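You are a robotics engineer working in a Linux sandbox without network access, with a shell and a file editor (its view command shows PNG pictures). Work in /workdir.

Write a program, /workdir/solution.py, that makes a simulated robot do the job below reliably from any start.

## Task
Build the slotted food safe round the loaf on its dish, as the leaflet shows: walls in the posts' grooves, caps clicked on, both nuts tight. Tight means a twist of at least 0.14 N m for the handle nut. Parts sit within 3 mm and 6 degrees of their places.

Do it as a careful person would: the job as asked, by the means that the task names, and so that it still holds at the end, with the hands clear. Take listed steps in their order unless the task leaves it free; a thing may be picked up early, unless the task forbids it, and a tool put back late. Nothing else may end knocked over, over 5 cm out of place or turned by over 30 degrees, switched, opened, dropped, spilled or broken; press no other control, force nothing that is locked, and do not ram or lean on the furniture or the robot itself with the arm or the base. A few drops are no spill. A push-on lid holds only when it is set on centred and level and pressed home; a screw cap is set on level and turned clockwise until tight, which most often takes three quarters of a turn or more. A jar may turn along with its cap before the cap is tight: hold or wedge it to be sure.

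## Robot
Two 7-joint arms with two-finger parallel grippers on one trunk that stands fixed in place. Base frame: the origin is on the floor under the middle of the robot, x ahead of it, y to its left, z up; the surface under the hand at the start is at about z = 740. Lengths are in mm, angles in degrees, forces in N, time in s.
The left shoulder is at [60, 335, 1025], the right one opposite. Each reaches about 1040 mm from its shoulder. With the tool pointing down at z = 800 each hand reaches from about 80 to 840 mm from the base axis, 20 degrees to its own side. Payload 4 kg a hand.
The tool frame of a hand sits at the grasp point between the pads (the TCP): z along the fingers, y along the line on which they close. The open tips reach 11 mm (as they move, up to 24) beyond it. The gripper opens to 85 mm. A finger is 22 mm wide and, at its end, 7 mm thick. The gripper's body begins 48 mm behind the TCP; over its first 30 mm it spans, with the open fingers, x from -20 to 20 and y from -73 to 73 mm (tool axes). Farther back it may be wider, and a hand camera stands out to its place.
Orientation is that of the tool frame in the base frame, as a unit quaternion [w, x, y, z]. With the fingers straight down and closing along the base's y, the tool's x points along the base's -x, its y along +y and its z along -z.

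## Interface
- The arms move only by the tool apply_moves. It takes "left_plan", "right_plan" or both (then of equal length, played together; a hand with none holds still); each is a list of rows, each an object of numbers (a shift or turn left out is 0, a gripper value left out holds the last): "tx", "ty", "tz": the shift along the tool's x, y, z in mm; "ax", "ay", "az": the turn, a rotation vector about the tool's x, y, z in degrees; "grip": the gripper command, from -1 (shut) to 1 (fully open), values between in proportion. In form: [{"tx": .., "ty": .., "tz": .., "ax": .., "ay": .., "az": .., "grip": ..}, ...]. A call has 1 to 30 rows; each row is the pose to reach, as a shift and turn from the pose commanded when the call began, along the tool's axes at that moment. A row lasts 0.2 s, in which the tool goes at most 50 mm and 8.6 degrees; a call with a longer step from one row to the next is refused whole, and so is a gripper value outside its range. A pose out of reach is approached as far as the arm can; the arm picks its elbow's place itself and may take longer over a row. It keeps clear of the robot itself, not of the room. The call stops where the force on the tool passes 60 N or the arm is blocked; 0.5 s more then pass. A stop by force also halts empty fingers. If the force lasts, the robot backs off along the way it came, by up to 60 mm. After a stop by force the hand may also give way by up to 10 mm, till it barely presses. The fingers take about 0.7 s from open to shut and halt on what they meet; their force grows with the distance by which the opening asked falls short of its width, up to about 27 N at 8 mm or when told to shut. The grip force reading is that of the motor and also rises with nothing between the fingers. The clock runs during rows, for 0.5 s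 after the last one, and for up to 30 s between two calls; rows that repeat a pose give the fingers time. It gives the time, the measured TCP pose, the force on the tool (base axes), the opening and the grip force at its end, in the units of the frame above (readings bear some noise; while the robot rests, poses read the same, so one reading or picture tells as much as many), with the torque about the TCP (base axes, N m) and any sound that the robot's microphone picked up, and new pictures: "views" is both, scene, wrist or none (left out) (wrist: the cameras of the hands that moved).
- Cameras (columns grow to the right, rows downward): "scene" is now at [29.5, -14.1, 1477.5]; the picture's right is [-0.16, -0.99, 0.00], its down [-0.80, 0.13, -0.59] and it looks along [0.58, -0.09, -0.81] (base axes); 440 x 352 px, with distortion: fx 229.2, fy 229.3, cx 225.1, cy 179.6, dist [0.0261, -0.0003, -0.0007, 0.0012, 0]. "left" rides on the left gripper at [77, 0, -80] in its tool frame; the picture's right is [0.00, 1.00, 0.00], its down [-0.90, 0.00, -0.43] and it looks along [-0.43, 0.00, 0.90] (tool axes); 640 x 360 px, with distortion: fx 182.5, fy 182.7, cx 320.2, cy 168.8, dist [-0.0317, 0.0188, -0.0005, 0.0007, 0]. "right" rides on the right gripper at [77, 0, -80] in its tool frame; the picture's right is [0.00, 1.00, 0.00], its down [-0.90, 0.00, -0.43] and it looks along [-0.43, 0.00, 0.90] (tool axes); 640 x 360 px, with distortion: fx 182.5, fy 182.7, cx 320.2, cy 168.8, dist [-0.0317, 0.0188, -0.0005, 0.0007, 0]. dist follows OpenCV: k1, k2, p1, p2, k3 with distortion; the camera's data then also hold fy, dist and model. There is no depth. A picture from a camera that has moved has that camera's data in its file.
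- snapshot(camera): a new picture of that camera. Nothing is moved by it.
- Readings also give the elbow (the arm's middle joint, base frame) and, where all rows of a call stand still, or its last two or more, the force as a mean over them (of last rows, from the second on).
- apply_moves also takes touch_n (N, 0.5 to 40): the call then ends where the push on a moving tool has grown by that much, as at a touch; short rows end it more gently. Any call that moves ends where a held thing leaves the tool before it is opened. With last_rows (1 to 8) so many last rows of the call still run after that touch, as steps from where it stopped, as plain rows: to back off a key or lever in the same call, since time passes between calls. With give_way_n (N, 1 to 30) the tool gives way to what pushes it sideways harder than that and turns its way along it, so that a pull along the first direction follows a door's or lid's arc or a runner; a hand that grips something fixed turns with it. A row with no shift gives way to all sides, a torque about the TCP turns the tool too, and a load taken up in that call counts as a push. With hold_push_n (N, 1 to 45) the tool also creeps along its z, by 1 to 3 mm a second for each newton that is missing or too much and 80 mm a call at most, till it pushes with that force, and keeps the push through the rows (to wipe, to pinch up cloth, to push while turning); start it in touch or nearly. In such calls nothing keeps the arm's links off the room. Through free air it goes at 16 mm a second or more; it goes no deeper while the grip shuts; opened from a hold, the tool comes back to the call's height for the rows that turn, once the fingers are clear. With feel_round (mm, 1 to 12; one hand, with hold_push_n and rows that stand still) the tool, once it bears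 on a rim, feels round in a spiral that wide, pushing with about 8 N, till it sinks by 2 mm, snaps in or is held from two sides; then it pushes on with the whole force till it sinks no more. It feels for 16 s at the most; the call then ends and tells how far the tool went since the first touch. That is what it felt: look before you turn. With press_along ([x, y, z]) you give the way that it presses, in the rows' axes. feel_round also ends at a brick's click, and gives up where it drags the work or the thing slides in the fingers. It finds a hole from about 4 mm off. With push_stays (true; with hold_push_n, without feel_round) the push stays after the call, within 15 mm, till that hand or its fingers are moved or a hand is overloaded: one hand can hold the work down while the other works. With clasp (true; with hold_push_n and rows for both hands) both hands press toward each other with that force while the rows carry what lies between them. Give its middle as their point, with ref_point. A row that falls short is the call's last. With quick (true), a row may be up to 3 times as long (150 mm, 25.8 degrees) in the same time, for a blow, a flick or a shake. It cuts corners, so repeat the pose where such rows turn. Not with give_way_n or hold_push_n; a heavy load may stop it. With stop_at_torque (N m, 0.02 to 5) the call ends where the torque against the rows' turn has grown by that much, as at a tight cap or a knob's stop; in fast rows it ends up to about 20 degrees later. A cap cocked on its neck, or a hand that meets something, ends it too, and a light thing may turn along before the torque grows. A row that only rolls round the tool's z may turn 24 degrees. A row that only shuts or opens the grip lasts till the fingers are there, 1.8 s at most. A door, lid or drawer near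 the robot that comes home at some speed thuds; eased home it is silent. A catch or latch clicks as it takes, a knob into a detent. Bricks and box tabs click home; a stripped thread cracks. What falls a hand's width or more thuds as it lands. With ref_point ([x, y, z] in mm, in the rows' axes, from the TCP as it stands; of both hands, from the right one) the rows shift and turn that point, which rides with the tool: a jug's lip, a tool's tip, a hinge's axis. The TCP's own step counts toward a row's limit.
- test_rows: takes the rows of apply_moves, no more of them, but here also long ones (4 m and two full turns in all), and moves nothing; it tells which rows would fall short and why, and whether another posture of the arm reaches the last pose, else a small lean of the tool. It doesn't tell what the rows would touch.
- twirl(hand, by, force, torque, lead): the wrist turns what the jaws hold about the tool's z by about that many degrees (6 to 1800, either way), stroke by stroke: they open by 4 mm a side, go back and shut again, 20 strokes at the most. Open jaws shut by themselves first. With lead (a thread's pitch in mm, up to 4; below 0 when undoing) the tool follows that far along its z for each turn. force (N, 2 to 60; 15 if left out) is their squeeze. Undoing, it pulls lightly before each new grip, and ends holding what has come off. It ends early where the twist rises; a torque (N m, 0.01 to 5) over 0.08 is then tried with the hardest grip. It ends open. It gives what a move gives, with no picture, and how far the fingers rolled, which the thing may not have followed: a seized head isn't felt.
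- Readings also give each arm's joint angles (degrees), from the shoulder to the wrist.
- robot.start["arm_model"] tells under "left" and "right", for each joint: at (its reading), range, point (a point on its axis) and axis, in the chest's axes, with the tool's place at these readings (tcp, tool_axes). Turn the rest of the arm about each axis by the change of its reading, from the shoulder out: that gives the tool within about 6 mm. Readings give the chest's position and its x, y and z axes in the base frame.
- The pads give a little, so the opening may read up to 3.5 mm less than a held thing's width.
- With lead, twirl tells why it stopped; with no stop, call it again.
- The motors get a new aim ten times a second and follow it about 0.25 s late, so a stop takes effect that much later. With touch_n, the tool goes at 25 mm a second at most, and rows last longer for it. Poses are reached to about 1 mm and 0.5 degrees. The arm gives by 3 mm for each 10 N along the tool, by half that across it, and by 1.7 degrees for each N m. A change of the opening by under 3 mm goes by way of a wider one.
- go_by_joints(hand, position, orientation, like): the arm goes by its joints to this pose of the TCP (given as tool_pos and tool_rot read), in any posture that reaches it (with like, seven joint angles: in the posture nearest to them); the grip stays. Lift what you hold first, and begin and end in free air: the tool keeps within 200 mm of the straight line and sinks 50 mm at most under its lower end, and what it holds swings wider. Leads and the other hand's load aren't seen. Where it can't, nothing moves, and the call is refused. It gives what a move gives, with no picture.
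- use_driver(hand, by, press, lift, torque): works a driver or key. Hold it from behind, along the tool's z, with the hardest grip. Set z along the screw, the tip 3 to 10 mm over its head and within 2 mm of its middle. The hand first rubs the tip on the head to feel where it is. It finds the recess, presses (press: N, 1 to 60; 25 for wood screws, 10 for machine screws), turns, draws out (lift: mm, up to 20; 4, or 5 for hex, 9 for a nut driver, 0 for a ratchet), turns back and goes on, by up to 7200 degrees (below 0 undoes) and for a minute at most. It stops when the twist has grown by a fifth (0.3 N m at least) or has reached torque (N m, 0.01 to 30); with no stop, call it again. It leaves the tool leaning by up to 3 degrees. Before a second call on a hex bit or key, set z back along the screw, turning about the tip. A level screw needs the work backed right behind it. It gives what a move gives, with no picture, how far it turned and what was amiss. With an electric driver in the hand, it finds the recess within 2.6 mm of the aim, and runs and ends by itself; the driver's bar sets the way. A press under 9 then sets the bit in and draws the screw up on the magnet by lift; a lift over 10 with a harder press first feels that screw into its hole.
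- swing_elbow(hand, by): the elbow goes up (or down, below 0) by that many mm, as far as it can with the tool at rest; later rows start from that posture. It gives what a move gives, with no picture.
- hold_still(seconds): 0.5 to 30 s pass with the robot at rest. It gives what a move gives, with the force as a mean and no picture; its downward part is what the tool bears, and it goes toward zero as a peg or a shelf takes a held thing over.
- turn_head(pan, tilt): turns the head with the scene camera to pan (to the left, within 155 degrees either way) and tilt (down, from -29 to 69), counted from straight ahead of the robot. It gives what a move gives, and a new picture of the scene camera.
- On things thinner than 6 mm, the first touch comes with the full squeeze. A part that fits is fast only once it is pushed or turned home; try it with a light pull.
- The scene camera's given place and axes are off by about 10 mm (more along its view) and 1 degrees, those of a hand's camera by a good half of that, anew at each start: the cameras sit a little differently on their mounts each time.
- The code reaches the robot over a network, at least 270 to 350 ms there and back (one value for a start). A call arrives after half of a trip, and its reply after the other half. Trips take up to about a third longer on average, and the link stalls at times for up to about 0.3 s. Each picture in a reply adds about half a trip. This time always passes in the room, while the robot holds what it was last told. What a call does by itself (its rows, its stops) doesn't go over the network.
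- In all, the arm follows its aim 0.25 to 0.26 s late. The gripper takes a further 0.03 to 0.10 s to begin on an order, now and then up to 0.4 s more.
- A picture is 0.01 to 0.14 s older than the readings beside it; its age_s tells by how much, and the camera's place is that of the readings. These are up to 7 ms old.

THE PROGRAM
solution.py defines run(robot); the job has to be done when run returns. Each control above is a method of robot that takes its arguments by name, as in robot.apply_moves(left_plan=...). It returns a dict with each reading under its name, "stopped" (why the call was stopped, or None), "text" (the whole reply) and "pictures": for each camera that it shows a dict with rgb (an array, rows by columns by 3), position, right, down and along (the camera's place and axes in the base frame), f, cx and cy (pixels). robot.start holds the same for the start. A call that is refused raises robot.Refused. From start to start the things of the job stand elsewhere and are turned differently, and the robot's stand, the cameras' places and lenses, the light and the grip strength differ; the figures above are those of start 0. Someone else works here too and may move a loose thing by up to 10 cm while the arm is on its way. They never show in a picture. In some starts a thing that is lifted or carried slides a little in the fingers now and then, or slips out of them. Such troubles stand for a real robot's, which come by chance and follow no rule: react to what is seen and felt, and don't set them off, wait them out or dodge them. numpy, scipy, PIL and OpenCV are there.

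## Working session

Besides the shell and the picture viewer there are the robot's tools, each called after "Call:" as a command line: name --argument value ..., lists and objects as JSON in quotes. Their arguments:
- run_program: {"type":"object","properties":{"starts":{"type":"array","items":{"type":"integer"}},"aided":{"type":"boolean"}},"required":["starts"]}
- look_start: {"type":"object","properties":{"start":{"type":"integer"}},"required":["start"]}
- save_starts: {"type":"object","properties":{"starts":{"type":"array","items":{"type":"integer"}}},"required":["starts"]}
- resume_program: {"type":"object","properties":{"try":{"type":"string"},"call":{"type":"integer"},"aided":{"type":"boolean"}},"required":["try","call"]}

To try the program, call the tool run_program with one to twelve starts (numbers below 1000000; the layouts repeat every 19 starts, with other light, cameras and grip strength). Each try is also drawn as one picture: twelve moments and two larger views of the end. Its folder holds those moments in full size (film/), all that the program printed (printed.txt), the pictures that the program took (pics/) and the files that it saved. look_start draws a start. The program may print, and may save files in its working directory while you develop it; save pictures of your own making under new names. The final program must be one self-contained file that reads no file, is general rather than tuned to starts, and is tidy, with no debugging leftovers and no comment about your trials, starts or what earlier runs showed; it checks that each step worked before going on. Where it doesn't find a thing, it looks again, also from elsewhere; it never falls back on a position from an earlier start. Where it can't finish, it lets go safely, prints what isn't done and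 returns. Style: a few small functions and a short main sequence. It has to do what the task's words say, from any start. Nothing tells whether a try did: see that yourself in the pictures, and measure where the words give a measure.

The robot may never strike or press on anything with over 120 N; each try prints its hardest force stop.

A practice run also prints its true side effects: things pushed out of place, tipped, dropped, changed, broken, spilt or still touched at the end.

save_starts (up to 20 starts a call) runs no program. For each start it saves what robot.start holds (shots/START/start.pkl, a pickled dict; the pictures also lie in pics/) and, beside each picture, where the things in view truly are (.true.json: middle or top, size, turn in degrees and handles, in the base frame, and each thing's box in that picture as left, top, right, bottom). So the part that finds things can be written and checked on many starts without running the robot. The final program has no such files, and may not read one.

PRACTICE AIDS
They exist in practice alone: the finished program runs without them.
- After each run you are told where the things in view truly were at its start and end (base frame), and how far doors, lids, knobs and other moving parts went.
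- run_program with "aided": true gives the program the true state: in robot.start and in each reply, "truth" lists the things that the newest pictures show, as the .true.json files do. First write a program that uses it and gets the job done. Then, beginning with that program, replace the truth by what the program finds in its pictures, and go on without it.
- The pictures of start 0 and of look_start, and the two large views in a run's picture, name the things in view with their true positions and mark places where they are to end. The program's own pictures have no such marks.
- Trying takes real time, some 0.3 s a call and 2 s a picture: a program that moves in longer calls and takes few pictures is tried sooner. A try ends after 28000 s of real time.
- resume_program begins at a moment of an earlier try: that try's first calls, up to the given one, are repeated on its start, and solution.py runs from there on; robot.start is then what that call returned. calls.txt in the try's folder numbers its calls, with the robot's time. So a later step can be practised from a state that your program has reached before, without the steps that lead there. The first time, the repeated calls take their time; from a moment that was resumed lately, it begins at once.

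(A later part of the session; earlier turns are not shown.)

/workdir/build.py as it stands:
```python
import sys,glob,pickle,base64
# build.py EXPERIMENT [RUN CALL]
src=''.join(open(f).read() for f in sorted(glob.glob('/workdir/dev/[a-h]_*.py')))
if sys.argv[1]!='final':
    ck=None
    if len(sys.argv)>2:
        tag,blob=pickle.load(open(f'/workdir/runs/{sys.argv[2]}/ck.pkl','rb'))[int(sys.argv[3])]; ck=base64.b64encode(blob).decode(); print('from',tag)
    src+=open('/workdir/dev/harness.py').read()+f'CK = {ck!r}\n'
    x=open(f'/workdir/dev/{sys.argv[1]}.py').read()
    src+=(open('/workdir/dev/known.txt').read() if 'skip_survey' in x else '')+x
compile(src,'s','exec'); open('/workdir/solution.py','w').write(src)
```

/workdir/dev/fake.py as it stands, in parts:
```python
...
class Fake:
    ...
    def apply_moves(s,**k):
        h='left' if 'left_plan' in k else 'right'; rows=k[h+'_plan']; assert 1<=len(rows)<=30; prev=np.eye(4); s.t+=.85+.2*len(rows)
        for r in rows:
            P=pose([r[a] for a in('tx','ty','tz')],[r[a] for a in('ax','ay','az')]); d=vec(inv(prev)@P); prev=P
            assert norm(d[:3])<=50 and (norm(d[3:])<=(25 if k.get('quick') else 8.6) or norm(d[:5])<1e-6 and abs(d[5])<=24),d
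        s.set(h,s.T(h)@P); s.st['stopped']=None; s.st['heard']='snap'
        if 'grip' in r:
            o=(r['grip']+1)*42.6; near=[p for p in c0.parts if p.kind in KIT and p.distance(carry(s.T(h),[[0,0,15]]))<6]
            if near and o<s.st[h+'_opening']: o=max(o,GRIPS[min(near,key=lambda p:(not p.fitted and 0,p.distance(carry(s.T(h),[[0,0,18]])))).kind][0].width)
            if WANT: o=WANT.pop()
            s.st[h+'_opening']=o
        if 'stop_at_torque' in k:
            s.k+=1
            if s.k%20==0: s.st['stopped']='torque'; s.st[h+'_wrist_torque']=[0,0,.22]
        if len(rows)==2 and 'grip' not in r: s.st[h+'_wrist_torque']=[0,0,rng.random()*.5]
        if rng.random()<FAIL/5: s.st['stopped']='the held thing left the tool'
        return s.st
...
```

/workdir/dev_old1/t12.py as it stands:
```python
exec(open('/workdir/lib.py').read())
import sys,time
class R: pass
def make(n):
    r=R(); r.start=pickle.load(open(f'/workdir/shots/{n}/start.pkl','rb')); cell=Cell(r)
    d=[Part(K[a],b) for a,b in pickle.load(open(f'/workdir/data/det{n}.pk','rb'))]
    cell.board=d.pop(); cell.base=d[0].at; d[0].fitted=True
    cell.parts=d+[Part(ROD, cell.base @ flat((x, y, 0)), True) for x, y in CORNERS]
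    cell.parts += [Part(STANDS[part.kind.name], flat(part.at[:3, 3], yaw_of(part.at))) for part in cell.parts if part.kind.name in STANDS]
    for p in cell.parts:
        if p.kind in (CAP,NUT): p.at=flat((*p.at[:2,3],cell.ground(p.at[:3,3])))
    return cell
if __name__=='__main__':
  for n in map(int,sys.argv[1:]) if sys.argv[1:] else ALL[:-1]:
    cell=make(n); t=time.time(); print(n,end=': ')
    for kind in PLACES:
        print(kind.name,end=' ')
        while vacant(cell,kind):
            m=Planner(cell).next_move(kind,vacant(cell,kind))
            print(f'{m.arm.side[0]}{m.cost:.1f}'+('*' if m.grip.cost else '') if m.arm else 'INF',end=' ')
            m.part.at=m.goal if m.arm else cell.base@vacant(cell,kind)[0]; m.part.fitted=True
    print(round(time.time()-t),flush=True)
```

```bash
cd /workdir && cat dev/a_geom.py dev/b_shapes.py dev/g_plan.py
```

```text
"""Builds the slotted food safe round the loaf, in the order of the leaflet."""
import contextlib
import itertools
from dataclasses import dataclass, replace
from functools import cache, cached_property

import cv2
import numpy as np
from scipy.optimize import least_squares, linear_sum_assignment
from scipy.spatial.distance import cdist
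from scipy.spatial.transform import Rotation

UP = np.array([0.0, 0.0, 1.0])


class Trouble(Exception):
    """A step did not work out."""


# ---------------------------------------------------------------- poses (4 x 4 matrices; mm and degrees)

def pose(shift=(0, 0, 0), turn=(0, 0, 0)):
    T = np.eye(4)
    T[:3, :3] = Rotation.from_rotvec(np.radians(np.asarray(turn, float))).as_matrix()
    T[:3, 3] = shift
    return T


def flat(point, yaw=0.0):
    return pose(point, (0, 0, yaw))


def inv(T):
    return np.linalg.inv(T)


def carry(T, points):
    return np.asarray(points, float) @ T[:3, :3].T + T[:3, 3]


def turn_of(T):
    return np.degrees(Rotation.from_matrix(T[:3, :3]).as_rotvec())


def as_row(T):
    return np.r_[T[:3, 3], turn_of(T)]


def yaw_of(T):
    return float(np.degrees(np.arctan2(T[1, 0], T[0, 0])))


def tilt_of(T):
    return between(T[:3, 2], UP)


def wrap(angle, period=360.0):
    return (angle + period / 2) % period - period / 2


def norm(v):
    return float(np.linalg.norm(v))


def between(a, b):
    return np.degrees(np.arctan2(np.linalg.norm(np.cross(a, b), axis=-1), (a * b).sum(-1)))


def gap(A, B):
    """Level distance between two poses."""
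    return norm((A - B)[:2, 3])


def moved(T, shift):
    return pose(shift) @ T


def raised(T, height):
    return moved(T, height * UP)


def withdrawn(T, distance):
    """The tool pose, moved as steeply upward as it can go with something between the open fingers."""
    way = UP - T[:3, 1] * T[2, 1]
    return moved(T, way / norm(way) * distance)


def turned(T, turn, point):
    """The pose, turned about a point by a rotation vector of the base frame."""
    return pose(point, turn) @ moved(T, -np.asarray(point, float))


def pointing_down(point, yaw=0.0, lean=0.0):
    """Tool pose; at yaw 0 the camera is on the robot's side, and a lean above 0 lowers it."""
    return flat(point, yaw) @ pose(turn=(0, 180 - lean, 0))


# ---------------------------------------------------------------- the parts (origin in the middle of the underside)

def ring(radius, z, x=0.0, y=0.0, corners=24):
    a = np.linspace(0, 2 * np.pi, corners, endpoint=False)
    return np.c_[x + radius * np.cos(a), y + radius * np.sin(a), np.full(corners, float(z))]


def slab(length, width, levels, radius=0.0, x=0.0):
    """Corners of a block with rounded upright edges."""
    a = np.radians(np.linspace(0, 90, 5 if radius else 1))
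    arc = np.c_[length / 2 - radius + radius * np.cos(a), width / 2 - radius + radius * np.sin(a)]
    return np.array([(x + sx * u, sy * v, z) for u, v in arc for sx in (1, -1) for sy in (1, -1) for z in levels])


def block(low, high, step):
    """Points on the faces of a box."""
    axes = [np.linspace(a, b, max(2, int(np.ceil((b - a) / step)) + 1)) for a, b in zip(low, high)]
    points = np.stack(np.meshgrid(*axes, indexing='ij'), -1).reshape(-1, 3)
    return points[(np.isclose(points, low) | np.isclose(points, high)).any(1)]


def box(length, width, low, high, x=0.0, y=0.0):
    return np.array([(x - length / 2, y - width / 2, low), (x + length / 2, y + width / 2, high)])


@dataclass(eq=False)
class Kind:
    """A sort of part."""
    name: str
    boxes: list                     # the room that it takes
    colour: str = ''
    period: float = 180             # the turn after which it looks the same
    pieces: list = ()               # convex pieces that make its outline
    holes: list = ()
    sockets: list = ()              # blind holes, which look black
    patches: list = ()              # level patches that give it away: colour, height, length, width, free rim
    marks: list = ()                # dark places that tell its quarter turns apart
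    loose: tuple = ()               # how far a rough find may be off, along and about its axes
    tumbles: tuple = ()             # the tilts at which a small round part may lie
    flip: tuple = ()                # the turn after which it looks the same upside down

    @cached_property
    def size(self):
        return np.ptp(np.vstack(self.boxes), axis=0)

    @cached_property
    def skin(self):
        return np.vstack([block(low, high, 12) for low, high in self.boxes] if self.period else self.pieces)

    @cached_property
    def twins(self):
        """The turns that leave it looking the same."""
        turns = [flat((0, 0, 0), yaw) for yaw in np.arange(0, 360, self.period or 15)]
        return np.array(turns + [pose(UP * self.size[2], self.flip) @ T for T in turns if self.flip])

    def middle(self, T):
        return carry(T, UP * self.size[2] / 2)

    def centred(self, T):
        """The pose at which the part has its middle at T."""
        return T @ pose(-UP * self.size[2] / 2)

    def resting(self, T, level):
        """The pose, raised or lowered till the part just touches that level."""
        return raised(T, level - carry(T, self.skin)[:, 2].min())


@dataclass(eq=False)
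class Part:
    kind: Kind
    at: np.ndarray
    fitted: bool = False
    finished: bool = False

    @property
    def top(self):
        return self.kind.middle(self.at)[2] + np.abs(self.at[2, :3]) @ self.kind.size / 2

    @property
    def fallen(self):
        return tilt_of(self.at) > 15

    def distance(self, points, within=15.0):
        """How far the nearest of the points is from the part, if within so much; below 0 inside it."""
        local = carry(inv(self.at), points)
        corners = np.vstack(self.kind.boxes)
        local = local[(np.abs(local - (corners.min(0) + corners.max(0)) / 2) < self.kind.size / 2 + within).all(1)]
        if not len(local):
            return within
        over = np.array([np.maximum(low - local, local - high) for low, high in self.kind.boxes])
        return (np.linalg.norm(np.maximum(over, 0), axis=-1) + np.minimum(over.max(-1), 0)).min()

    def hides(self, eye, points):
        """Which of the points lie behind the part."""
        eye, points = carry(inv(self.at), eye), carry(inv(self.at), points)
        t = (np.array(self.kind.boxes)[:, :, None] + np.array([-0.7, 0.7])[:, None, None] - eye) / (points - eye + 1e-9)
        enter, leave = t.min(1).max(-1), t.max(1).min(-1)
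        return ((enter < leave) & (leave > 0) & (enter < 0.985)).any(0)


TABLE, BOARD = 740.0, 750.0
PITCH, PLATE, ROD_TOP, ROOF_TOP, STUD, STUD_TOP = 75.0, 12.0, 110.0, 101.0, 62.0, 22.0
CORNERS = [(PITCH, PITCH), (-PITCH, PITCH), (-PITCH, -PITCH), (PITCH, -PITCH)]

PADS = Kind('pads', [], 'dark',
            pieces=[np.r_[slab(22, 6.5, (-26.1, 8.3)), slab(15.8, 6.5, (11.4,))] + (0, y, 0) for y in (-45.95, 45.95)])
ROD = Kind('rod', [box(6, 6, 0, ROD_TOP)])
STANDS = {'wall': Kind('rack', [box(120, 20, 0, 25)]), 'post': Kind('pin', [box(4, 4, 0, 35)])}
PLANK = Kind('board', [box(880, 380, 0, 10)], 'wood', pieces=[slab(880, 380, (0, 10))],
             patches=[('wood', 0, 880, 380, 15)], loose=(15, 15, 0, 0, 0, 2))
BASE = Kind('base', [box(180, 180, 0, PLATE)], 'green', loose=(20, 20, 0, 0, 0, 10), patches=[('green', PLATE, 180, 180, 15)],
            pieces=[slab(179, 179, (10.8,))],
            marks=[p for s in (-1, 1) for u in range(-16, 17, 4) for p in ((61 * s, u, 13), (u, 45 * s, 13))])
LEAFLET = Kind('leaflet', [box(420, 6, 0, 297)], 'white', 360, [block((-210, -1, 0), (210, 1, 297), 30)],
               patches=[('white', -5, 420, 24, 20)], loose=(15, 10, 0, 1, 0, 2))
DISH = Kind('dish', [box(116, 84, 0, 16)], 'white', patches=[('white', 12, 116, 84, 12)], loose=(8, 8, 3, 1, 1, 6),
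            pieces=[np.r_[slab(114, 82, (11,), 9), slab(116, 84, (14, 15), 9.5), slab(113, 81, (16.3,), 8)]])
CRUST = np.r_[slab(95, 51.7, (34.5,), 5.5), slab(88, 44.5, (40,), 5.5)]
LOAF = Kind('loaf', [box(96, 52, 0, 40)], 'brown', patches=[('brown', 30, 96, 52, 20)], loose=(8, 8, 4, 3, 3, 10),
            pieces=[np.r_[slab(95, 51, (1,), 4), CRUST], CRUST])
POST = Kind('post', [box(20, 20, 0, 85)], 'green', 360, [slab(20, 20, (0, 85), 1.5), slab(20, 20, (85,), 1.5)], loose=(6, 6, 1, 0, 0, 20),
            patches=[('green', 40, 18, 18, 15), ('green', 78, 18, 18, 15)], marks=[(8, 0, 85), (0, 8, 85)], flip=(127.28, 127.28, 0))
WALL = Kind('wall', [box(137, 3, 0, 84)], 'white', pieces=[np.r_[slab(137, 3, (3, 81)), slab(131, 3, (0, 84))]],
            patches=[('rim', 83, 134, 4, 6)], loose=(5, 3, 0, 3, 0, 3), flip=(180, 0, 0))
ROOF = Kind('roof', [box(180, 180, 0, 4), box(36, 14, 4, 16)] + [box(6, 6, 4, STUD_TOP, x) for x in (-STUD, STUD)], 'white',
            pieces=[slab(179.8, 179.8, (0, 4), 8)], loose=(6, 6, 1, 0.5, 0.5, 4),
            holes=[ring(3.85, 4, x, y) for x, y in CORNERS], patches=[('white', 3, 180, 180, 12)],
            marks=[(x, y, 4) for x in (-14, 0, 14) for y in (-64, -47, -30, 30, 47, 64)])
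CAP = Kind('cap', [box(17, 17, 0, 16)], 'green', 0, [np.r_[ring(8, 0), ring(8.5, 10.5), ring(8.5, 12.8), ring(4.8, 16)]],
           sockets=[ring(3.7, 0)], patches=[('green', 3, 12, 12, 20)], loose=(6, 6, 8, 0, 0, 0), tumbles=(45, 90, 135, 180))
HANDLE = Kind('handle', [box(50, 20, 0, 6, x) for x in (-48, 48)] + [box(74, 12, 39, 51)] + [box(12, 12, 6, 39, x) for x in (-31, 31)],
              'green', loose=(8, 6, 8, 2, 5, 5), holes=[ring(3.6, 6, x) for x in (-STUD, STUD)],
              pieces=[slab(50, 20, (0, 6), 4, x) for x in (-48, 48)]
              + [np.vstack([carry(pose((x, 0, 45), (0, 90, 0)), ring(5.8, 0)) for x in (-20, 20)])],
              patches=[('green', 0, 140, 16, 14), ('green', 40, 60, 9, 10)])
NUT = Kind('nut', [box(21, 21, 0, 12)], 'yellow', 0, [np.r_[ring(10.4, 0), ring(10.4, 12)]],
           [ring(3, 0), ring(3, 12)], patches=[('yellow', 1, 16, 16, 20)], loose=(6, 6, 8, 0, 0, 0), tumbles=(40, 80), flip=(0, 180, 0))
KIT = {WALL: 4, POST: 4, ROOF: 1, DISH: 1, LOAF: 1, HANDLE: 1, CAP: 4, NUT: 2}

# how the tall parts look from above when they have fallen over, and the turns by which they fall
LYING = {WALL: (Kind('wall', [box(137, 84, 0, 3)], patches=[('white', 5, 130, 78, 12)]), [(90, 0, 0)]),
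         POST: (Kind('post', [box(85, 20, 0, 20)], patches=[('green', 14, 80, 18, 15)]), [(0, 90, 0)]),
         HANDLE: (Kind('handle', [box(146, 51, 0, 20)], patches=[('green', 8, 110, 44, 12)]), [(95, 0, 0), (-95, 0, 0)])}


def tip(opening):
    """How far the fingertips reach beyond the TCP."""
    return float(np.sqrt(61.6 ** 2 - (min(opening, 85) / 2 - 4.8) ** 2) - 37.3)


@cache
def hand(opening):
    """The gripper, its camera and the wrist, in the tool frame."""
    w, e = opening / 2, tip(opening)
    finger = [(15.8, 0, 6.5, e - 3, e), (22, 0, 6.5, e - 38, e - 3), (16, 6.5, 12.5, e - 40, e - 11), (26, 0, 33, e - 62, e - 42)]
    return Kind('hand', [box(length, b - a, low, high, 0, side * (w + (a + b) / 2)) for length, a, b, low, high in finger for side in (-1, 1)]
                + [box(40, 146, -80, -52)])


# ---------------------------------------------------------------- choosing hand and grip

@dataclass(eq=False)
class Grip:
    tool: np.ndarray                # in the part's frame
    width: float
    cost: float

    @property
    def gape(self):
        return min(self.width + (18 if self.width > 40 else 13), 85.2)


def grip_set(point, width, depth, leans, turns=(0,), tilts=(0,), aside=(0,)):
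    """Grips on a point, with the tips so much past it: leaning about the closing line, round the part, tilted across it."""
    return [Grip(pose(point, (tilt, 0, 0)) @ pointing_down((0, 0, 0), turn, lean) @ pose((x, 0, depth - tip(width))),
                 width, min(abs(lean), 45) / 50 + abs(tilt) / 30 + abs(x) / 4 + 0.3 * (depth < 3))
            for turn, tilt, lean, x in itertools.product(turns, tilts, leans, aside)]


def either_way(*values):
    return [sign * value for value in values for sign in (-1, 1)]


LEANS = [0, *either_way(10, 20, 30), -45]
GRIPS = {DISH: grip_set((0, 39.5, 11), 4, 5, (0, -10, 10), (0, 180)),
         LOAF: grip_set((0, 0, 26), 52, 9, LEANS),
         POST: grip_set((0, 0, 70), 20, 15, LEANS, (0, 90, 180, 270)),
         WALL: grip_set((0, 0, 73), 3, 13, LEANS),
         ROOF: grip_set((0, 0, 11), 14, 4.5, (0, -10, 10)),
         CAP: grip_set((0, 0, 9), 17, 5, (0, *either_way(12, 24))),
         HANDLE: grip_set((0, 0, 45), 12, 11, LEANS, tilts=(0, *either_way(15, 30))),
         NUT: grip_set((0, 0, 7), 20.5, 4.5, (0,), aside=(0, -3.5, 3.5)) + grip_set((0, 0, 7), 20.5, 2, either_way(12, 24), aside=(0, -3.5, 3.5))}
ODD_GRIPS = {CAP: grip_set((0, 0, 8.5), 17, 2, either_way(12, 24, 35, 45, 58, 75, 122, 135, 150), aside=(0, -3, 3)),
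             NUT: grip_set((0, 0, 7.5), 20.5, 2, either_way(35, 45, 58), aside=(0, -3.5, 3.5)),
             POST: [grip for z in (68, 45) for grip in grip_set((0, 0, z), 20, 2, (30, 45, 60, 90, -60, -90), (0, 90, 180, 270))]}
PASSING_GRIPS = {WALL: grip_set((36, 0, 42), 84, -4.6, either_way(30), (0, 180), either_way(90))
                 + grip_set((58, 0, 22), 3, 10, (-90,)) + grip_set((58, 0, 22), 3, 10, (90,), (180,)),
                 HANDLE: grip_set((58, 0, 3), 6, 4, (0,), (0, 180), either_way(90))}
MEETING = (430, 0, 990)

# where the parts belong in the base's frame (a nut: on the start of its thread), and from how high above they slide in
PLACES = {DISH: [flat((0, 0, PLATE))],
          LOAF: [flat((0, 0, PLATE + 4))],
          POST: [flat((x, y, PLATE), 180 + 90 * i) for i, (x, y) in enumerate(CORNERS)],
          WALL: [flat((0, 0, 0), 90 * i) @ flat((0, PITCH, PLATE)) for i in range(4)],
          ROOF: [flat((0, 0, ROOF_TOP - 4))],
          CAP: [flat((x, y, ROOF_TOP)) for x, y in CORNERS],
          HANDLE: [flat((0, 0, ROOF_TOP))],
          NUT: [flat((x, 0, ROOF_TOP + 11.7)) for x in (-STUD, STUD)]}
ENTRY = {DISH: 4, LOAF: 13, POST: ROD_TOP - PLATE, WALL: 85, ROOF: 13, CAP: 9, HANDLE: 18, NUT: 6.5}


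@dataclass
class Move:
    cost: float
    part: Part
    place: np.ndarray               # where the part is to end, in the base's frame
    arm: Arm = None
    grip: Grip = None
    start: np.ndarray = None
    goal: np.ndarray = None
    final: bool = False             # whether the goal is the place, and not a stop on the way
    onward: 'Move' = None           # the other hand's move, where the goal is in the air


def cheapest(moves):
    return min(moves, key=lambda move: move.cost)


class Planner:
    """Weighs moves for the things as they stand now."""

    def __init__(self, cell):
        self.cell, self.known = cell, {}

    def crowding(self, T, grip, part):
        """How tight it is for the hand at a pose and on its way up from there; infinite where it does not fit."""
        key = (T.round(2) + 0).tobytes(), grip.gape, part
            cloud = np.concatenate([carry(withdrawn(T, height), hand_points(round(grip.gape))) for height in (0, 12, 25, 45)]
                                   + [carry(T, hand_points(round(grip.width)))])
            sunk = cloud[cloud[:, 2] < BOARD + 0.7]
            distances = np.array(self.cell.near(cloud, 10, [part]) + [self.cell.board.distance(sunk) - 1.5])
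            fits = min(distances.min(), cloud[:, 2].min() - TABLE + 0.3) > 1
            spoilt = sum(norm((T - other)[:3, 3]) + norm(turn_of(inv(T) @ other)) < 25 for other in self.cell.spoilt)
            self.known[key] = 2 * (np.maximum(1 - np.sort(distances)[:3] / 10, 0) ** 2).sum() + 3 * spoilt if fits else np.inf

    @staticmethod
    def effort(arm, tools, lift):
        """What it costs the arm to be at these poses and so much above them."""
        strain = np.maximum(arm.strain(tools), arm.strain(raised(tools, lift)))
        twist = np.abs(arm.twist(tools) - arm.twist(arm.tool))
        return np.where((strain < 1) & (tools[:, 2, 2] < -0.45), 2 * strain ** 2 + twist / 1500 + 0.15 * arm.parked, np.inf)

    def easiest(self, poses, efforts, grip, part, limit):
        """Of these poses of a part, the one at which it is best held, with its cost."""
        best = limit, None
        for i in np.argsort(efforts):
            if efforts[i] >= best[0]:
                break
            cost = efforts[i] + self.crowding(poses[i] @ grip.tool, grip, part)
            best = (cost, poses[i]) if cost < best[0] else best
        return best if best[1] is not None else (np.inf, None)

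    def best(self, part, place, grips, starts, goals, lift, arms=None):
        """The cheapest move of a part from any of the starts to any of the goals."""
        starts, goals, best = np.reshape(starts, (-1, 4, 4)), np.reshape(goals, (-1, 4, 4)), Move(np.inf, part, place)
        for grip, arm in itertools.product(sorted(grips, key=lambda grip: grip.cost), arms or self.cell.arms):
            if grip.cost >= best.cost or not len(starts) * len(goals):
                break
            takes, puts = self.effort(arm, starts @ grip.tool, 45), self.effort(arm, goals @ grip.tool, lift)
            if grip.cost + takes.min() + puts.min() < best.cost:
                take, start = self.easiest(starts, takes, grip, part, best.cost - grip.cost - puts.min())
                put, goal = self.easiest(goals, puts, grip, part, best.cost - grip.cost - take if take < np.inf else 0)
                if goal is not None:
                    best = Move(grip.cost + take + put, part, place, arm, grip, start, goal)
        return best

    def fitting(self, part, place, starts=None, arms=None):
        """A move right into the place. A post has to stand before that, to show its grooves."""
        kind = part.kind
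        if starts is None:
            starts = [] if kind is POST and part.fallen else part.at @ kind.twins
        return replace(self.best(part, place, GRIPS[kind], starts, self.cell.base @ place @ kind.twins, ENTRY[kind] + 15, arms), final=True)

    def spots(self, part):
        """Free places on the board that both arms reach well."""
        radius = norm(part.kind.size[:2]) / 2
        points = carry(self.cell.board.at, [(x, y, 10) for x in range(-400, 401, 20) for y in range(-140, 141, 20)])
        free = np.array([min([90, *(np.array(self.cell.near(point[None], 90 + radius, [part])) - radius)]) for point in points])
        strain = sum(np.min([arm.strain(np.array([pointing_down(point + 40 * UP, yaw) for point in points])) for yaw in (-60, 60)], 0)
                     + np.abs(np.linalg.norm((points - arm.shoulder)[:, :2], axis=1) - 480) / 300 for arm in self.cell.arms)
        chosen = []
        for i in np.argsort(strain - free / 30):
            if free[i] > 15 and len(chosen) < 6 and all(norm(points[i] - other) > 70 for other in chosen):
                chosen.append(points[i])
        return chosen

    def stopover(self, part, place, at):
        """A move from there to a free spot from which the part can go on: upright if it can be, else on its side."""
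        kind = part.kind
        spots = [spot for spot in self.spots(part) if self.fitting(part, place, flat(spot) @ kind.twins).cost < 6][:3]
        ways = [([0], range(0, 360, 30)), (either_way(18), range(0, 360, 30)), (either_way(90, 108), either_way(60, 90, 120))]
        for tilts, yaws in ways if kind.tumbles else [ways[0], (either_way(90), either_way(60, 90, 120))] if kind is POST else ways[:1]:
            goals = [kind.resting(flat(spot, yaw) @ pose(turn=(0, tilt, 0)), BOARD) for spot in spots for yaw in yaws for tilt in tilts]
            move = self.best(part, place, GRIPS[kind] + ODD_GRIPS.get(kind, []), at @ kind.twins, goals, 30)
            if move.arm:
                break
        return move

    def handovers(self, part, place):
        """Moves that pass a fallen part in the air to the other hand, each hand leaning to its own side."""
        kind = part.kind
        spots = [flat(spot, yaw) for spot in self.spots(part) for yaw in range(0, 360, 90)] or self.cell.base @ place @ kind.twins
        for giver, onward in [(arm, self.fitting(part, place, spots, [self.cell.other(arm)])) for arm in self.cell.arms]:
            for grip in PASSING_GRIPS[kind] if onward.arm else []:
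                a, b = grip.tool[:3, 2], onward.grip.tool[:3, 2]
                turn = Rotation.align_vectors([-UP, (0, giver.sign, 0)], [a + b, b - a])[0].as_rotvec(degrees=True)
                goals = np.array([kind.centred(flat(MEETING, yaw) @ pose(turn=turn)) for yaw in range(-40, 41, 10)])
                efforts = self.effort(giver, goals @ grip.tool, 0) + self.effort(onward.arm, goals @ onward.grip.tool, 70)
                if efforts.min() < np.inf and cdist(*[carry(g.tool, hand_points(round(g.gape))) for g in (grip, onward.grip)]).min() > 15:
                    move = self.best(part, place, [grip], part.at @ kind.twins, goals[efforts.argmin()], 0, [giver])
                    yield replace(move, cost=move.cost + efforts.min() + onward.cost, onward=onward)

    def way(self, part, place):
        """The next move that brings a part toward a place. A small part in a tight spot is at last taken anyhow, as if it stood."""
        kind, move = part.kind, self.fitting(part, place)
        if move.cost < 4.5:
            return move
        detours = list(self.handovers(part, place)) if kind in PASSING_GRIPS and part.fallen else []
        detours += [self.stopover(part, place, part.at)] if kind is not WALL else []
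        if kind.tumbles and not move.arm and not detours[0].arm:
            detours.append(self.stopover(part, place, kind.centred(flat(kind.middle(part.at)))))
        return cheapest([move] + [replace(detour, cost=detour.cost + 3) for detour in detours])

    def next_move(self, kind, places):
        """The move of a part toward a place of the safe that leaves the other parts a way too."""
        table = [[self.fitting(part, place) for part in self.cell.loose(kind)] for place in places]
        moves = [table[i][j] for i, j in zip(*linear_sum_assignment([[min(move.cost, 99) for move in row] for row in table]))]
        return cheapest(moves if cheapest(moves).cost < 4.5 else [self.way(move.part, move.place) for move in moves])
```

```bash
cd /workdir && cat dev/harness.py dev/x5.py ev.sh | cut -c1-260
```

```text
# ================================================================ development harness
import pickle, base64, time, traceback
np.set_printoptions(precision=2, suppress=True, linewidth=200)
KINDS = {k.name: k for k in [BASE, LEAFLET, PLANK, ROD, *STANDS.values(), *KIT]}
LOG = []
def log(*a):
    LOG.append(' '.join(f'{x:.2f}' if isinstance(x, float) else str(x) for x in a))
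def vec(T): return np.r_[T[:3, 3], turn_of(T)]
class Spy:
    def __init__(s, robot, n=0): s.r, s.n, s.pics, s.cell, s.truth = robot, n, [], None, []
    def __getattr__(s, name):
        f = getattr(s.r, name)
        if not callable(f) or name == 'Refused': return f
        def g(**k):
            r = f(**k); s.n += 1
            if r.get('time_s', 0) - s.r.start['time_s'] > LIMIT[1]: raise RuntimeError('too long')
            if name == 'snapshot':
                log(f'#{s.n} look', k['camera']); s.truth = r.get('truth') or []
                pic = r['pictures'][k['camera']]
                s.pics.append((s.n, k['camera'], {**pic, 'rgb': cv2.imencode('.webp', pic['rgb'], [cv2.IMWRITE_WEBP_QUALITY, 101])[1], 'opening': r.get(k['camera'] + '_opening')}, r.get('truth'), dump(s.cell) if s.cell else None))
                return r
            side = k.get('hand') or ('left' if 'left_plan' in k else 'right')
            o = {a: b for a, b in k.items() if not a.endswith('_plan') and a not in ('quick', 'hand', 'position', 'orientation', 'like')}
            rows = k.get(side + '_plan')
            if side + '_tool_pos' in r:
                log(f'#{s.n} t{r["time_s"]:.0f}', name[:5], side[0], len(rows) if rows else '', o or '', np.array(r[side + '_tool_pos']), 'F', np.array(r[side + '_force']),
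                    'M', np.array(r[side + '_wrist_torque']), 'op', r[side + '_opening'], r[side + '_grasp_force'], (r['stopped'] or '').replace('the force on the tool changed by as much as was asked; the commanded pose now lies on the row\'s line, as far alon
                    *[f'{a}={r[a]}' for a in r if a not in STD and not a.startswith(('left', 'right', 'stopped'))])
            if name not in ('apply_moves', 'go_by_joints') or 'feel_round' in k: log('   TEXT', ' | '.join(l for l in r['text'].split('\n') if not l.startswith(('left_', 'right_', 'chest', 'head', 'time_s'))))
            return r
        return g
STD = {'stopped', 'text', 'time_s', 'chest position', 'chest axes', 'head pan, tilt', 'pictures', 'truth'}
_fit = fit
def fit(shots, kind, T, *a, **k):
    F = _fit(shots, kind, T, *a, **k); R = F.at
    if len(shots) < 4 and not QUIET and kind.name not in ('board',): log('   fit', kind.name, 'share', F.share, F.shown, 'shift', (R - T)[:3, 3].round(1), 'turn', turn_of(R @ inv(T)).round(1), 'at', R[:3, 3].round(1), 'yaw', yaw_of(R))
    return F
QUIET = []
_tumbled = fit_tumbled
def fit_tumbled(shots, kind, T):
    QUIET.append(1); F = _tumbled(shots, kind, T); QUIET.pop()
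    log('   tumbled', kind.name, 'share', F.share, F.shown, 'mid', kind.middle(F.at).round(1), 'was', kind.middle(T).round(1), 'tilt', float(tilt_of(F.at)), 'yaw', yaw_of(F.at))
    return F
def plain(cell, v):
    if isinstance(v, Part): return ('part', cell.parts.index(v)) if v in cell.parts else ('newpart', {**v.__dict__, 'kind': v.kind.name})
    if isinstance(v, Camera): return ('camera', dict(v.__dict__))
    if isinstance(v, list) and v and isinstance(v[0], tuple): return ('lost', [(k.name, p) for k, p in v])
    return ('v', v)
def dump(cell):
    return pickle.dumps(dict(parts=[{**p.__dict__, 'kind': p.kind.name} for p in cell.parts], n=cell.robot.n,
        cell={a: plain(cell, b) for a, b in cell.__dict__.items() if a not in ('robot', 'state', 'arms', 'parts')},
        arms=[{a: plain(cell, b) for a, b in arm.__dict__.items() if a != 'cell'} for arm in cell.arms]))
def restore(robot, blob):
    d = pickle.loads(blob); cell = Cell.__new__(Cell); cell.robot, cell.state = robot, robot.start
    mk = lambda p: Part(**{**p, 'kind': KINDS[p['kind']]})
    cell.parts = [mk(p) for p in d['parts']]
    def un(t):
        if t[0] == 'part': return cell.parts[t[1]]
        if t[0] == 'newpart': return mk(t[1])
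        if t[0] == 'camera':
            c = Camera(); c.__dict__.update(t[1]); return c
        if t[0] == 'lost': return [(KINDS[k], p) for k, p in t[1]]
        return t[1]
    cell.__dict__.update({a: un(b) for a, b in d['cell'].items()})
    cell.arms = []
    for a in d['arms']:
        arm = Arm.__new__(Arm); arm.cell = cell; arm.__dict__.update({x: un(y) for x, y in a.items()}); cell.arms.append(arm)
        arm.__dict__.setdefault('clicked', False)
        if 'aim' not in a and robot.start: arm.aim = arm.tool
    robot.n = d['n']
    return cell
CKS = {}
def ck(cell, tag):
    CKS[cell.robot.n] = (tag, dump(cell)); log('== CK', cell.robot.n, tag, f'wall {time.time() - T0:.0f} cpu {time.process_time():.0f}')
NAMES={'wall':'slotted wall','post':'corner post','roof':'slotted roof','dish':'cake dish','loaf':'carrot cake loaf','handle':'bow handle','cap':'rod cap','nut':'handle nut','base':'food safe base'}
def versus(truth, kind, T):
    mid = carry(T, UP * {'base': 55, 'roof': 11}.get(kind.name, kind.size[2] / 2))
    c = sorted([t for t in truth or [] if t['name'] == NAMES[kind.name] and norm(mid - t['centre']) < 25], key=lambda t: norm(mid - t['centre']))
    return np.r_[mid - c[0]['centre'], wrap(yaw_of(T) - c[0]['yaw'], kind.period) if kind.period else 0, tilt_of(T), c[0]['tilt']].round(1) if c else None
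def vs(cell, *parts):
    if cell.robot.truth: log('   VS', *[f'{p.kind.name} {versus(cell.robot.truth, p.kind, p.at)}' for p in parts], 'base', versus(cell.robot.truth, BASE, cell.base))
def spy_on(name, before=None, after=None):
    f = globals()[name]
    def g(*a, **k):
        if before: before(*a)
        try: r = f(*a, **k)
        except Trouble as e:
            if not getattr(e, 'told', 0): log('!! TROUBLE in', name, e); e.told = 1
            raise
        if after: after(r, *a)
        return r
    globals()[name] = g
def anchor(cell):
    for arm in cell.arms:
        if not arm.parked and ANCHOR:
            arm.by_joints(arm.tool, arm.read('joint angles').tolist())
ANCHOR = False
spy_on('sight', lambda c, m: log('SIGHT', m.part.kind.name, m.arm and m.arm.side, float(m.cost), m.part.at[:3, 3].round(1)), lambda r, c, m: vs(c, m.part))
spy_on('take', lambda c, m: log('TAKE', m.part.kind.name, m.arm.side, float(m.cost), 'grip', float(m.grip.cost), m.start[:3, 3].round(1), 'tilt', float(tilt_of(m.start)), 'lean', 180 - tilt_of(m.start @ m.grip.tool), '->', '' if m.final else 'PASS' if m.onward
spy_on('aim', None, lambda r, c, arm, *a: (vs(c, Part(arm.held.kind, Shot0[0].tool @ arm.in_hand)), log('   off', (arm.tool - r)[:2, 3])))
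spy_on('seat', None, lambda r, arm, goal, entry: log('HEIGHT', float(r), 'off', (arm.tool - goal)[:2, 3]))
spy_on('click', None, lambda r, arm: log('CLICK', r))
spy_on('put', None, lambda r, c, m: vs(c, m.part))
spy_on('set_down', lambda m, at: log('SET_DOWN', at[:3, 3].round(1)))
spy_on('bring', None, lambda r, c, k: (anchor(c), ck(c, k.name)))
for _n in ('centre', 'square', 'tighten'): spy_on(_n, lambda c, p, _n=_n: log(_n.upper(), vec(inv(c.base) @ p.at).round(0)), lambda r, c, p, _n=_n: (vs(c, p), anchor(c), ck(c, _n)))
FINISH = {LOAF: centre, POST: square, NUT: tighten}
spy_on('hand_over', lambda m: log('HAND_OVER', vec(m.goal).round()))
_discover = Cell.discover
def discover(c, kind, shots, *a):
    QUIET.append(1); t = time.process_time(); r = _discover(c, kind, shots, *a); QUIET.pop(); p = c.parts[-1]
    log('DISCOVER', kind.name, len(shots), f'cpu {time.process_time() - t:.0f}', *((kind.middle(p.at).round(1), 'tilt', float(tilt_of(p.at)), 'yaw', yaw_of(p.at)) if r else ['nothing']))
    if r: vs(c, p)
    return r
Cell.discover = discover
TROUBLES, LIMIT = [], [4, 2200]
def lg(c):
    log('LET_GO'); TROUBLES.append(1)
    if len(TROUBLES) >= LIMIT[0]: raise RuntimeError('enough troubles')
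spy_on('let_go', lg)
_reckon = Arm.reckon
def reckon(self, *a):
    was = self.aim @ pose(a[0][-1, :3], a[0][-1, 3:])
    short = _reckon(self, *a); i = max(i for i in range(len(LOG) - 3, len(LOG)) if i >= 0 and LOG[i][0] == '#')
    LOG[i] += f' e {(self.tool - (was if a[1] else self.aim))[:3, 3].round(1)} {norm(turn_of(inv(self.aim) @ self.tool)):.1f}'
    j = self.read('joint angles')
    if short or abs(j[2]) > 75 or abs(j[4]) > 95 or j[5] < 0: LOG[i] += f' JOINTS {j.round()} model {np.round(self.wrist(self.tool))} short {short}'
    return short
Arm.reckon = reckon
Shot0 = [None]
_look = Arm.look
def look(self):
    Shot0[0] = _look(self); return Shot0[0]
Arm.look = look
_run, _Cell = run, Cell
def experiment(cell):
    global Cell
    Cell = lambda robot: cell
    _run(cell.robot)
def run(robot):
    global T0
    T0 = time.time(); spy = Spy(robot)
    cell = restore(spy, base64.b64decode(CK)) if CK else Cell(spy)
    spy.cell = cell
    try: experiment(cell)
    except Exception as e:
        log(traceback.format_exc()); print('EXC', repr(e))
    finally:
        ck(cell, 'end')
        open('log.txt', 'w').write('\n'.join(LOG) + '\n'); pickle.dump(CKS, open('ck.pkl', 'wb')); pickle.dump(spy.pics, open('pics.pkl', 'wb'))
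LIMIT[:] = 4, 2000
#!/bin/bash
r=${1:-$(ls /workdir/runs | tail -1)}; date; echo $r
grep -E '^(==|!!|HEIGHT|CLICK|TAKE|LET_GO|DISCOVER|CENTRE|SQUARE|TIGHTEN|Trace)' /workdir/runs/$r/log.txt | sed -e 's/  */ /g' -e 's/^TAKE \([a-z]*\) \(.\)[a-z]* \([0-9.]*\) .*tilt \([0-9]*\)[.0-9]* lean \([0-9]*\).*-> \([A-Z]*\).*lean \([0-9]*\).*/\1 \2 c\3 t
```

```bash
cd /workdir && sed -i 's/s.k%20==0/s.k%9==0/' dev/fake.py && OMP_NUM_THREADS=1 timeout 500 python3 dev/fake.py 7 | tail -5 && python3 build.py x5
```

```text
t 758.7000000000003 calls 324 pics 76 cpu 17.968665621
```

```bash
cd /workdir && ls runs | tail -3 && wc -c solution.py && tail -2 solution.py | cut -c1-200
```

```text
031_start120
032_start135
033_start154
87704 solution.py
CK = None
LIMIT[:] = 4, 2000
```

Call:
run_program --starts '[137]'

```text
start 137: the program ran to its end; ended at 1138 s after 427 calls; force stops 0; side effects: none; picture: runs/034_start137/film.png
truly, at the start (base frame, mm): cake dish middle [288.0, -183.0, 758.0], turned -175.0 degrees; carrot cake loaf middle [266.0, -334.0, 770.0], turned -10.0 degrees; corner post middle [287.0, 80.0, 792.0], turned -90.0 degrees; corner post middle [287.0, 22.0, 792.0], turned -180.0 degrees; corner post middle [287.0, -36.0, 792.0], turned 90.0 degrees; corner post middle [287.0, -94.0, 792.0], turned 0.0 degrees; slotted wall middle [269.0, 320.0, 792.0], turned -90.0 degrees; slotted wall middle [314.0, 320.0, 792.0], turned -90.0 degrees; slotted wall middle [359.0, 320.0, 792.0], turned -90.0 degrees; slotted wall middle [404.0, 320.0, 792.0], turned -90.0 degrees; slotted roof middle [487.0, -255.0, 761.0], turned -87.0 degrees; bow handle middle [596.0, 452.0, 772.0], turned 28.0 degrees; rod cap middle [486.0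, 162.0, 758.0], turned 115.0 degrees; rod cap middle [440.0, 304.0, 758.0], turned -49.0 degrees; rod cap middle [442.0, 151.0, 758.0], turned 20.0 degrees; rod cap middle [345.0, 13.0, 758.0], turned -127.0 degrees
truly, at the end (base frame, mm): cake dish middle [469.0, -21.0, 770.0], turned -89.0 degrees; carrot cake loaf middle [470.0, -20.0, 786.0], turned 91.0 degrees; corner post middle [393.0, 54.0, 804.0], turned -89.0 degrees; corner post middle [396.0, -96.0, 804.0], turned 1.0 degrees; slotted wall middle [546.0, -19.0, 804.0], turned -89.0 degrees; slotted wall middle [395.0, -21.0, 804.0], turned -89.0 degrees; slotted roof middle [470.0, -20.0, 858.0], turned -89.0 degrees; bow handle middle [470.0, -21.0, 877.0], turned 90.0 degrees; rod cap middle [546.0, -94.0, 859.0], turned 101.0 degrees; rod cap middle [393.0, 53.0, 859.0], turned -33.0 degrees; rod cap middle [396.0, -97.0, 859.0], turned 36.0 degrees; rod cap middle [543.0, 56.0, 859.0], turned -65.0 degrees; handle nut middle [469.0, 42.0, 863.0], turned -85.0 degrees; handle nut middle [470.0, -82.0, 863.0], turned 140.0 degrees
Trouble: the fingers missed the nut
```

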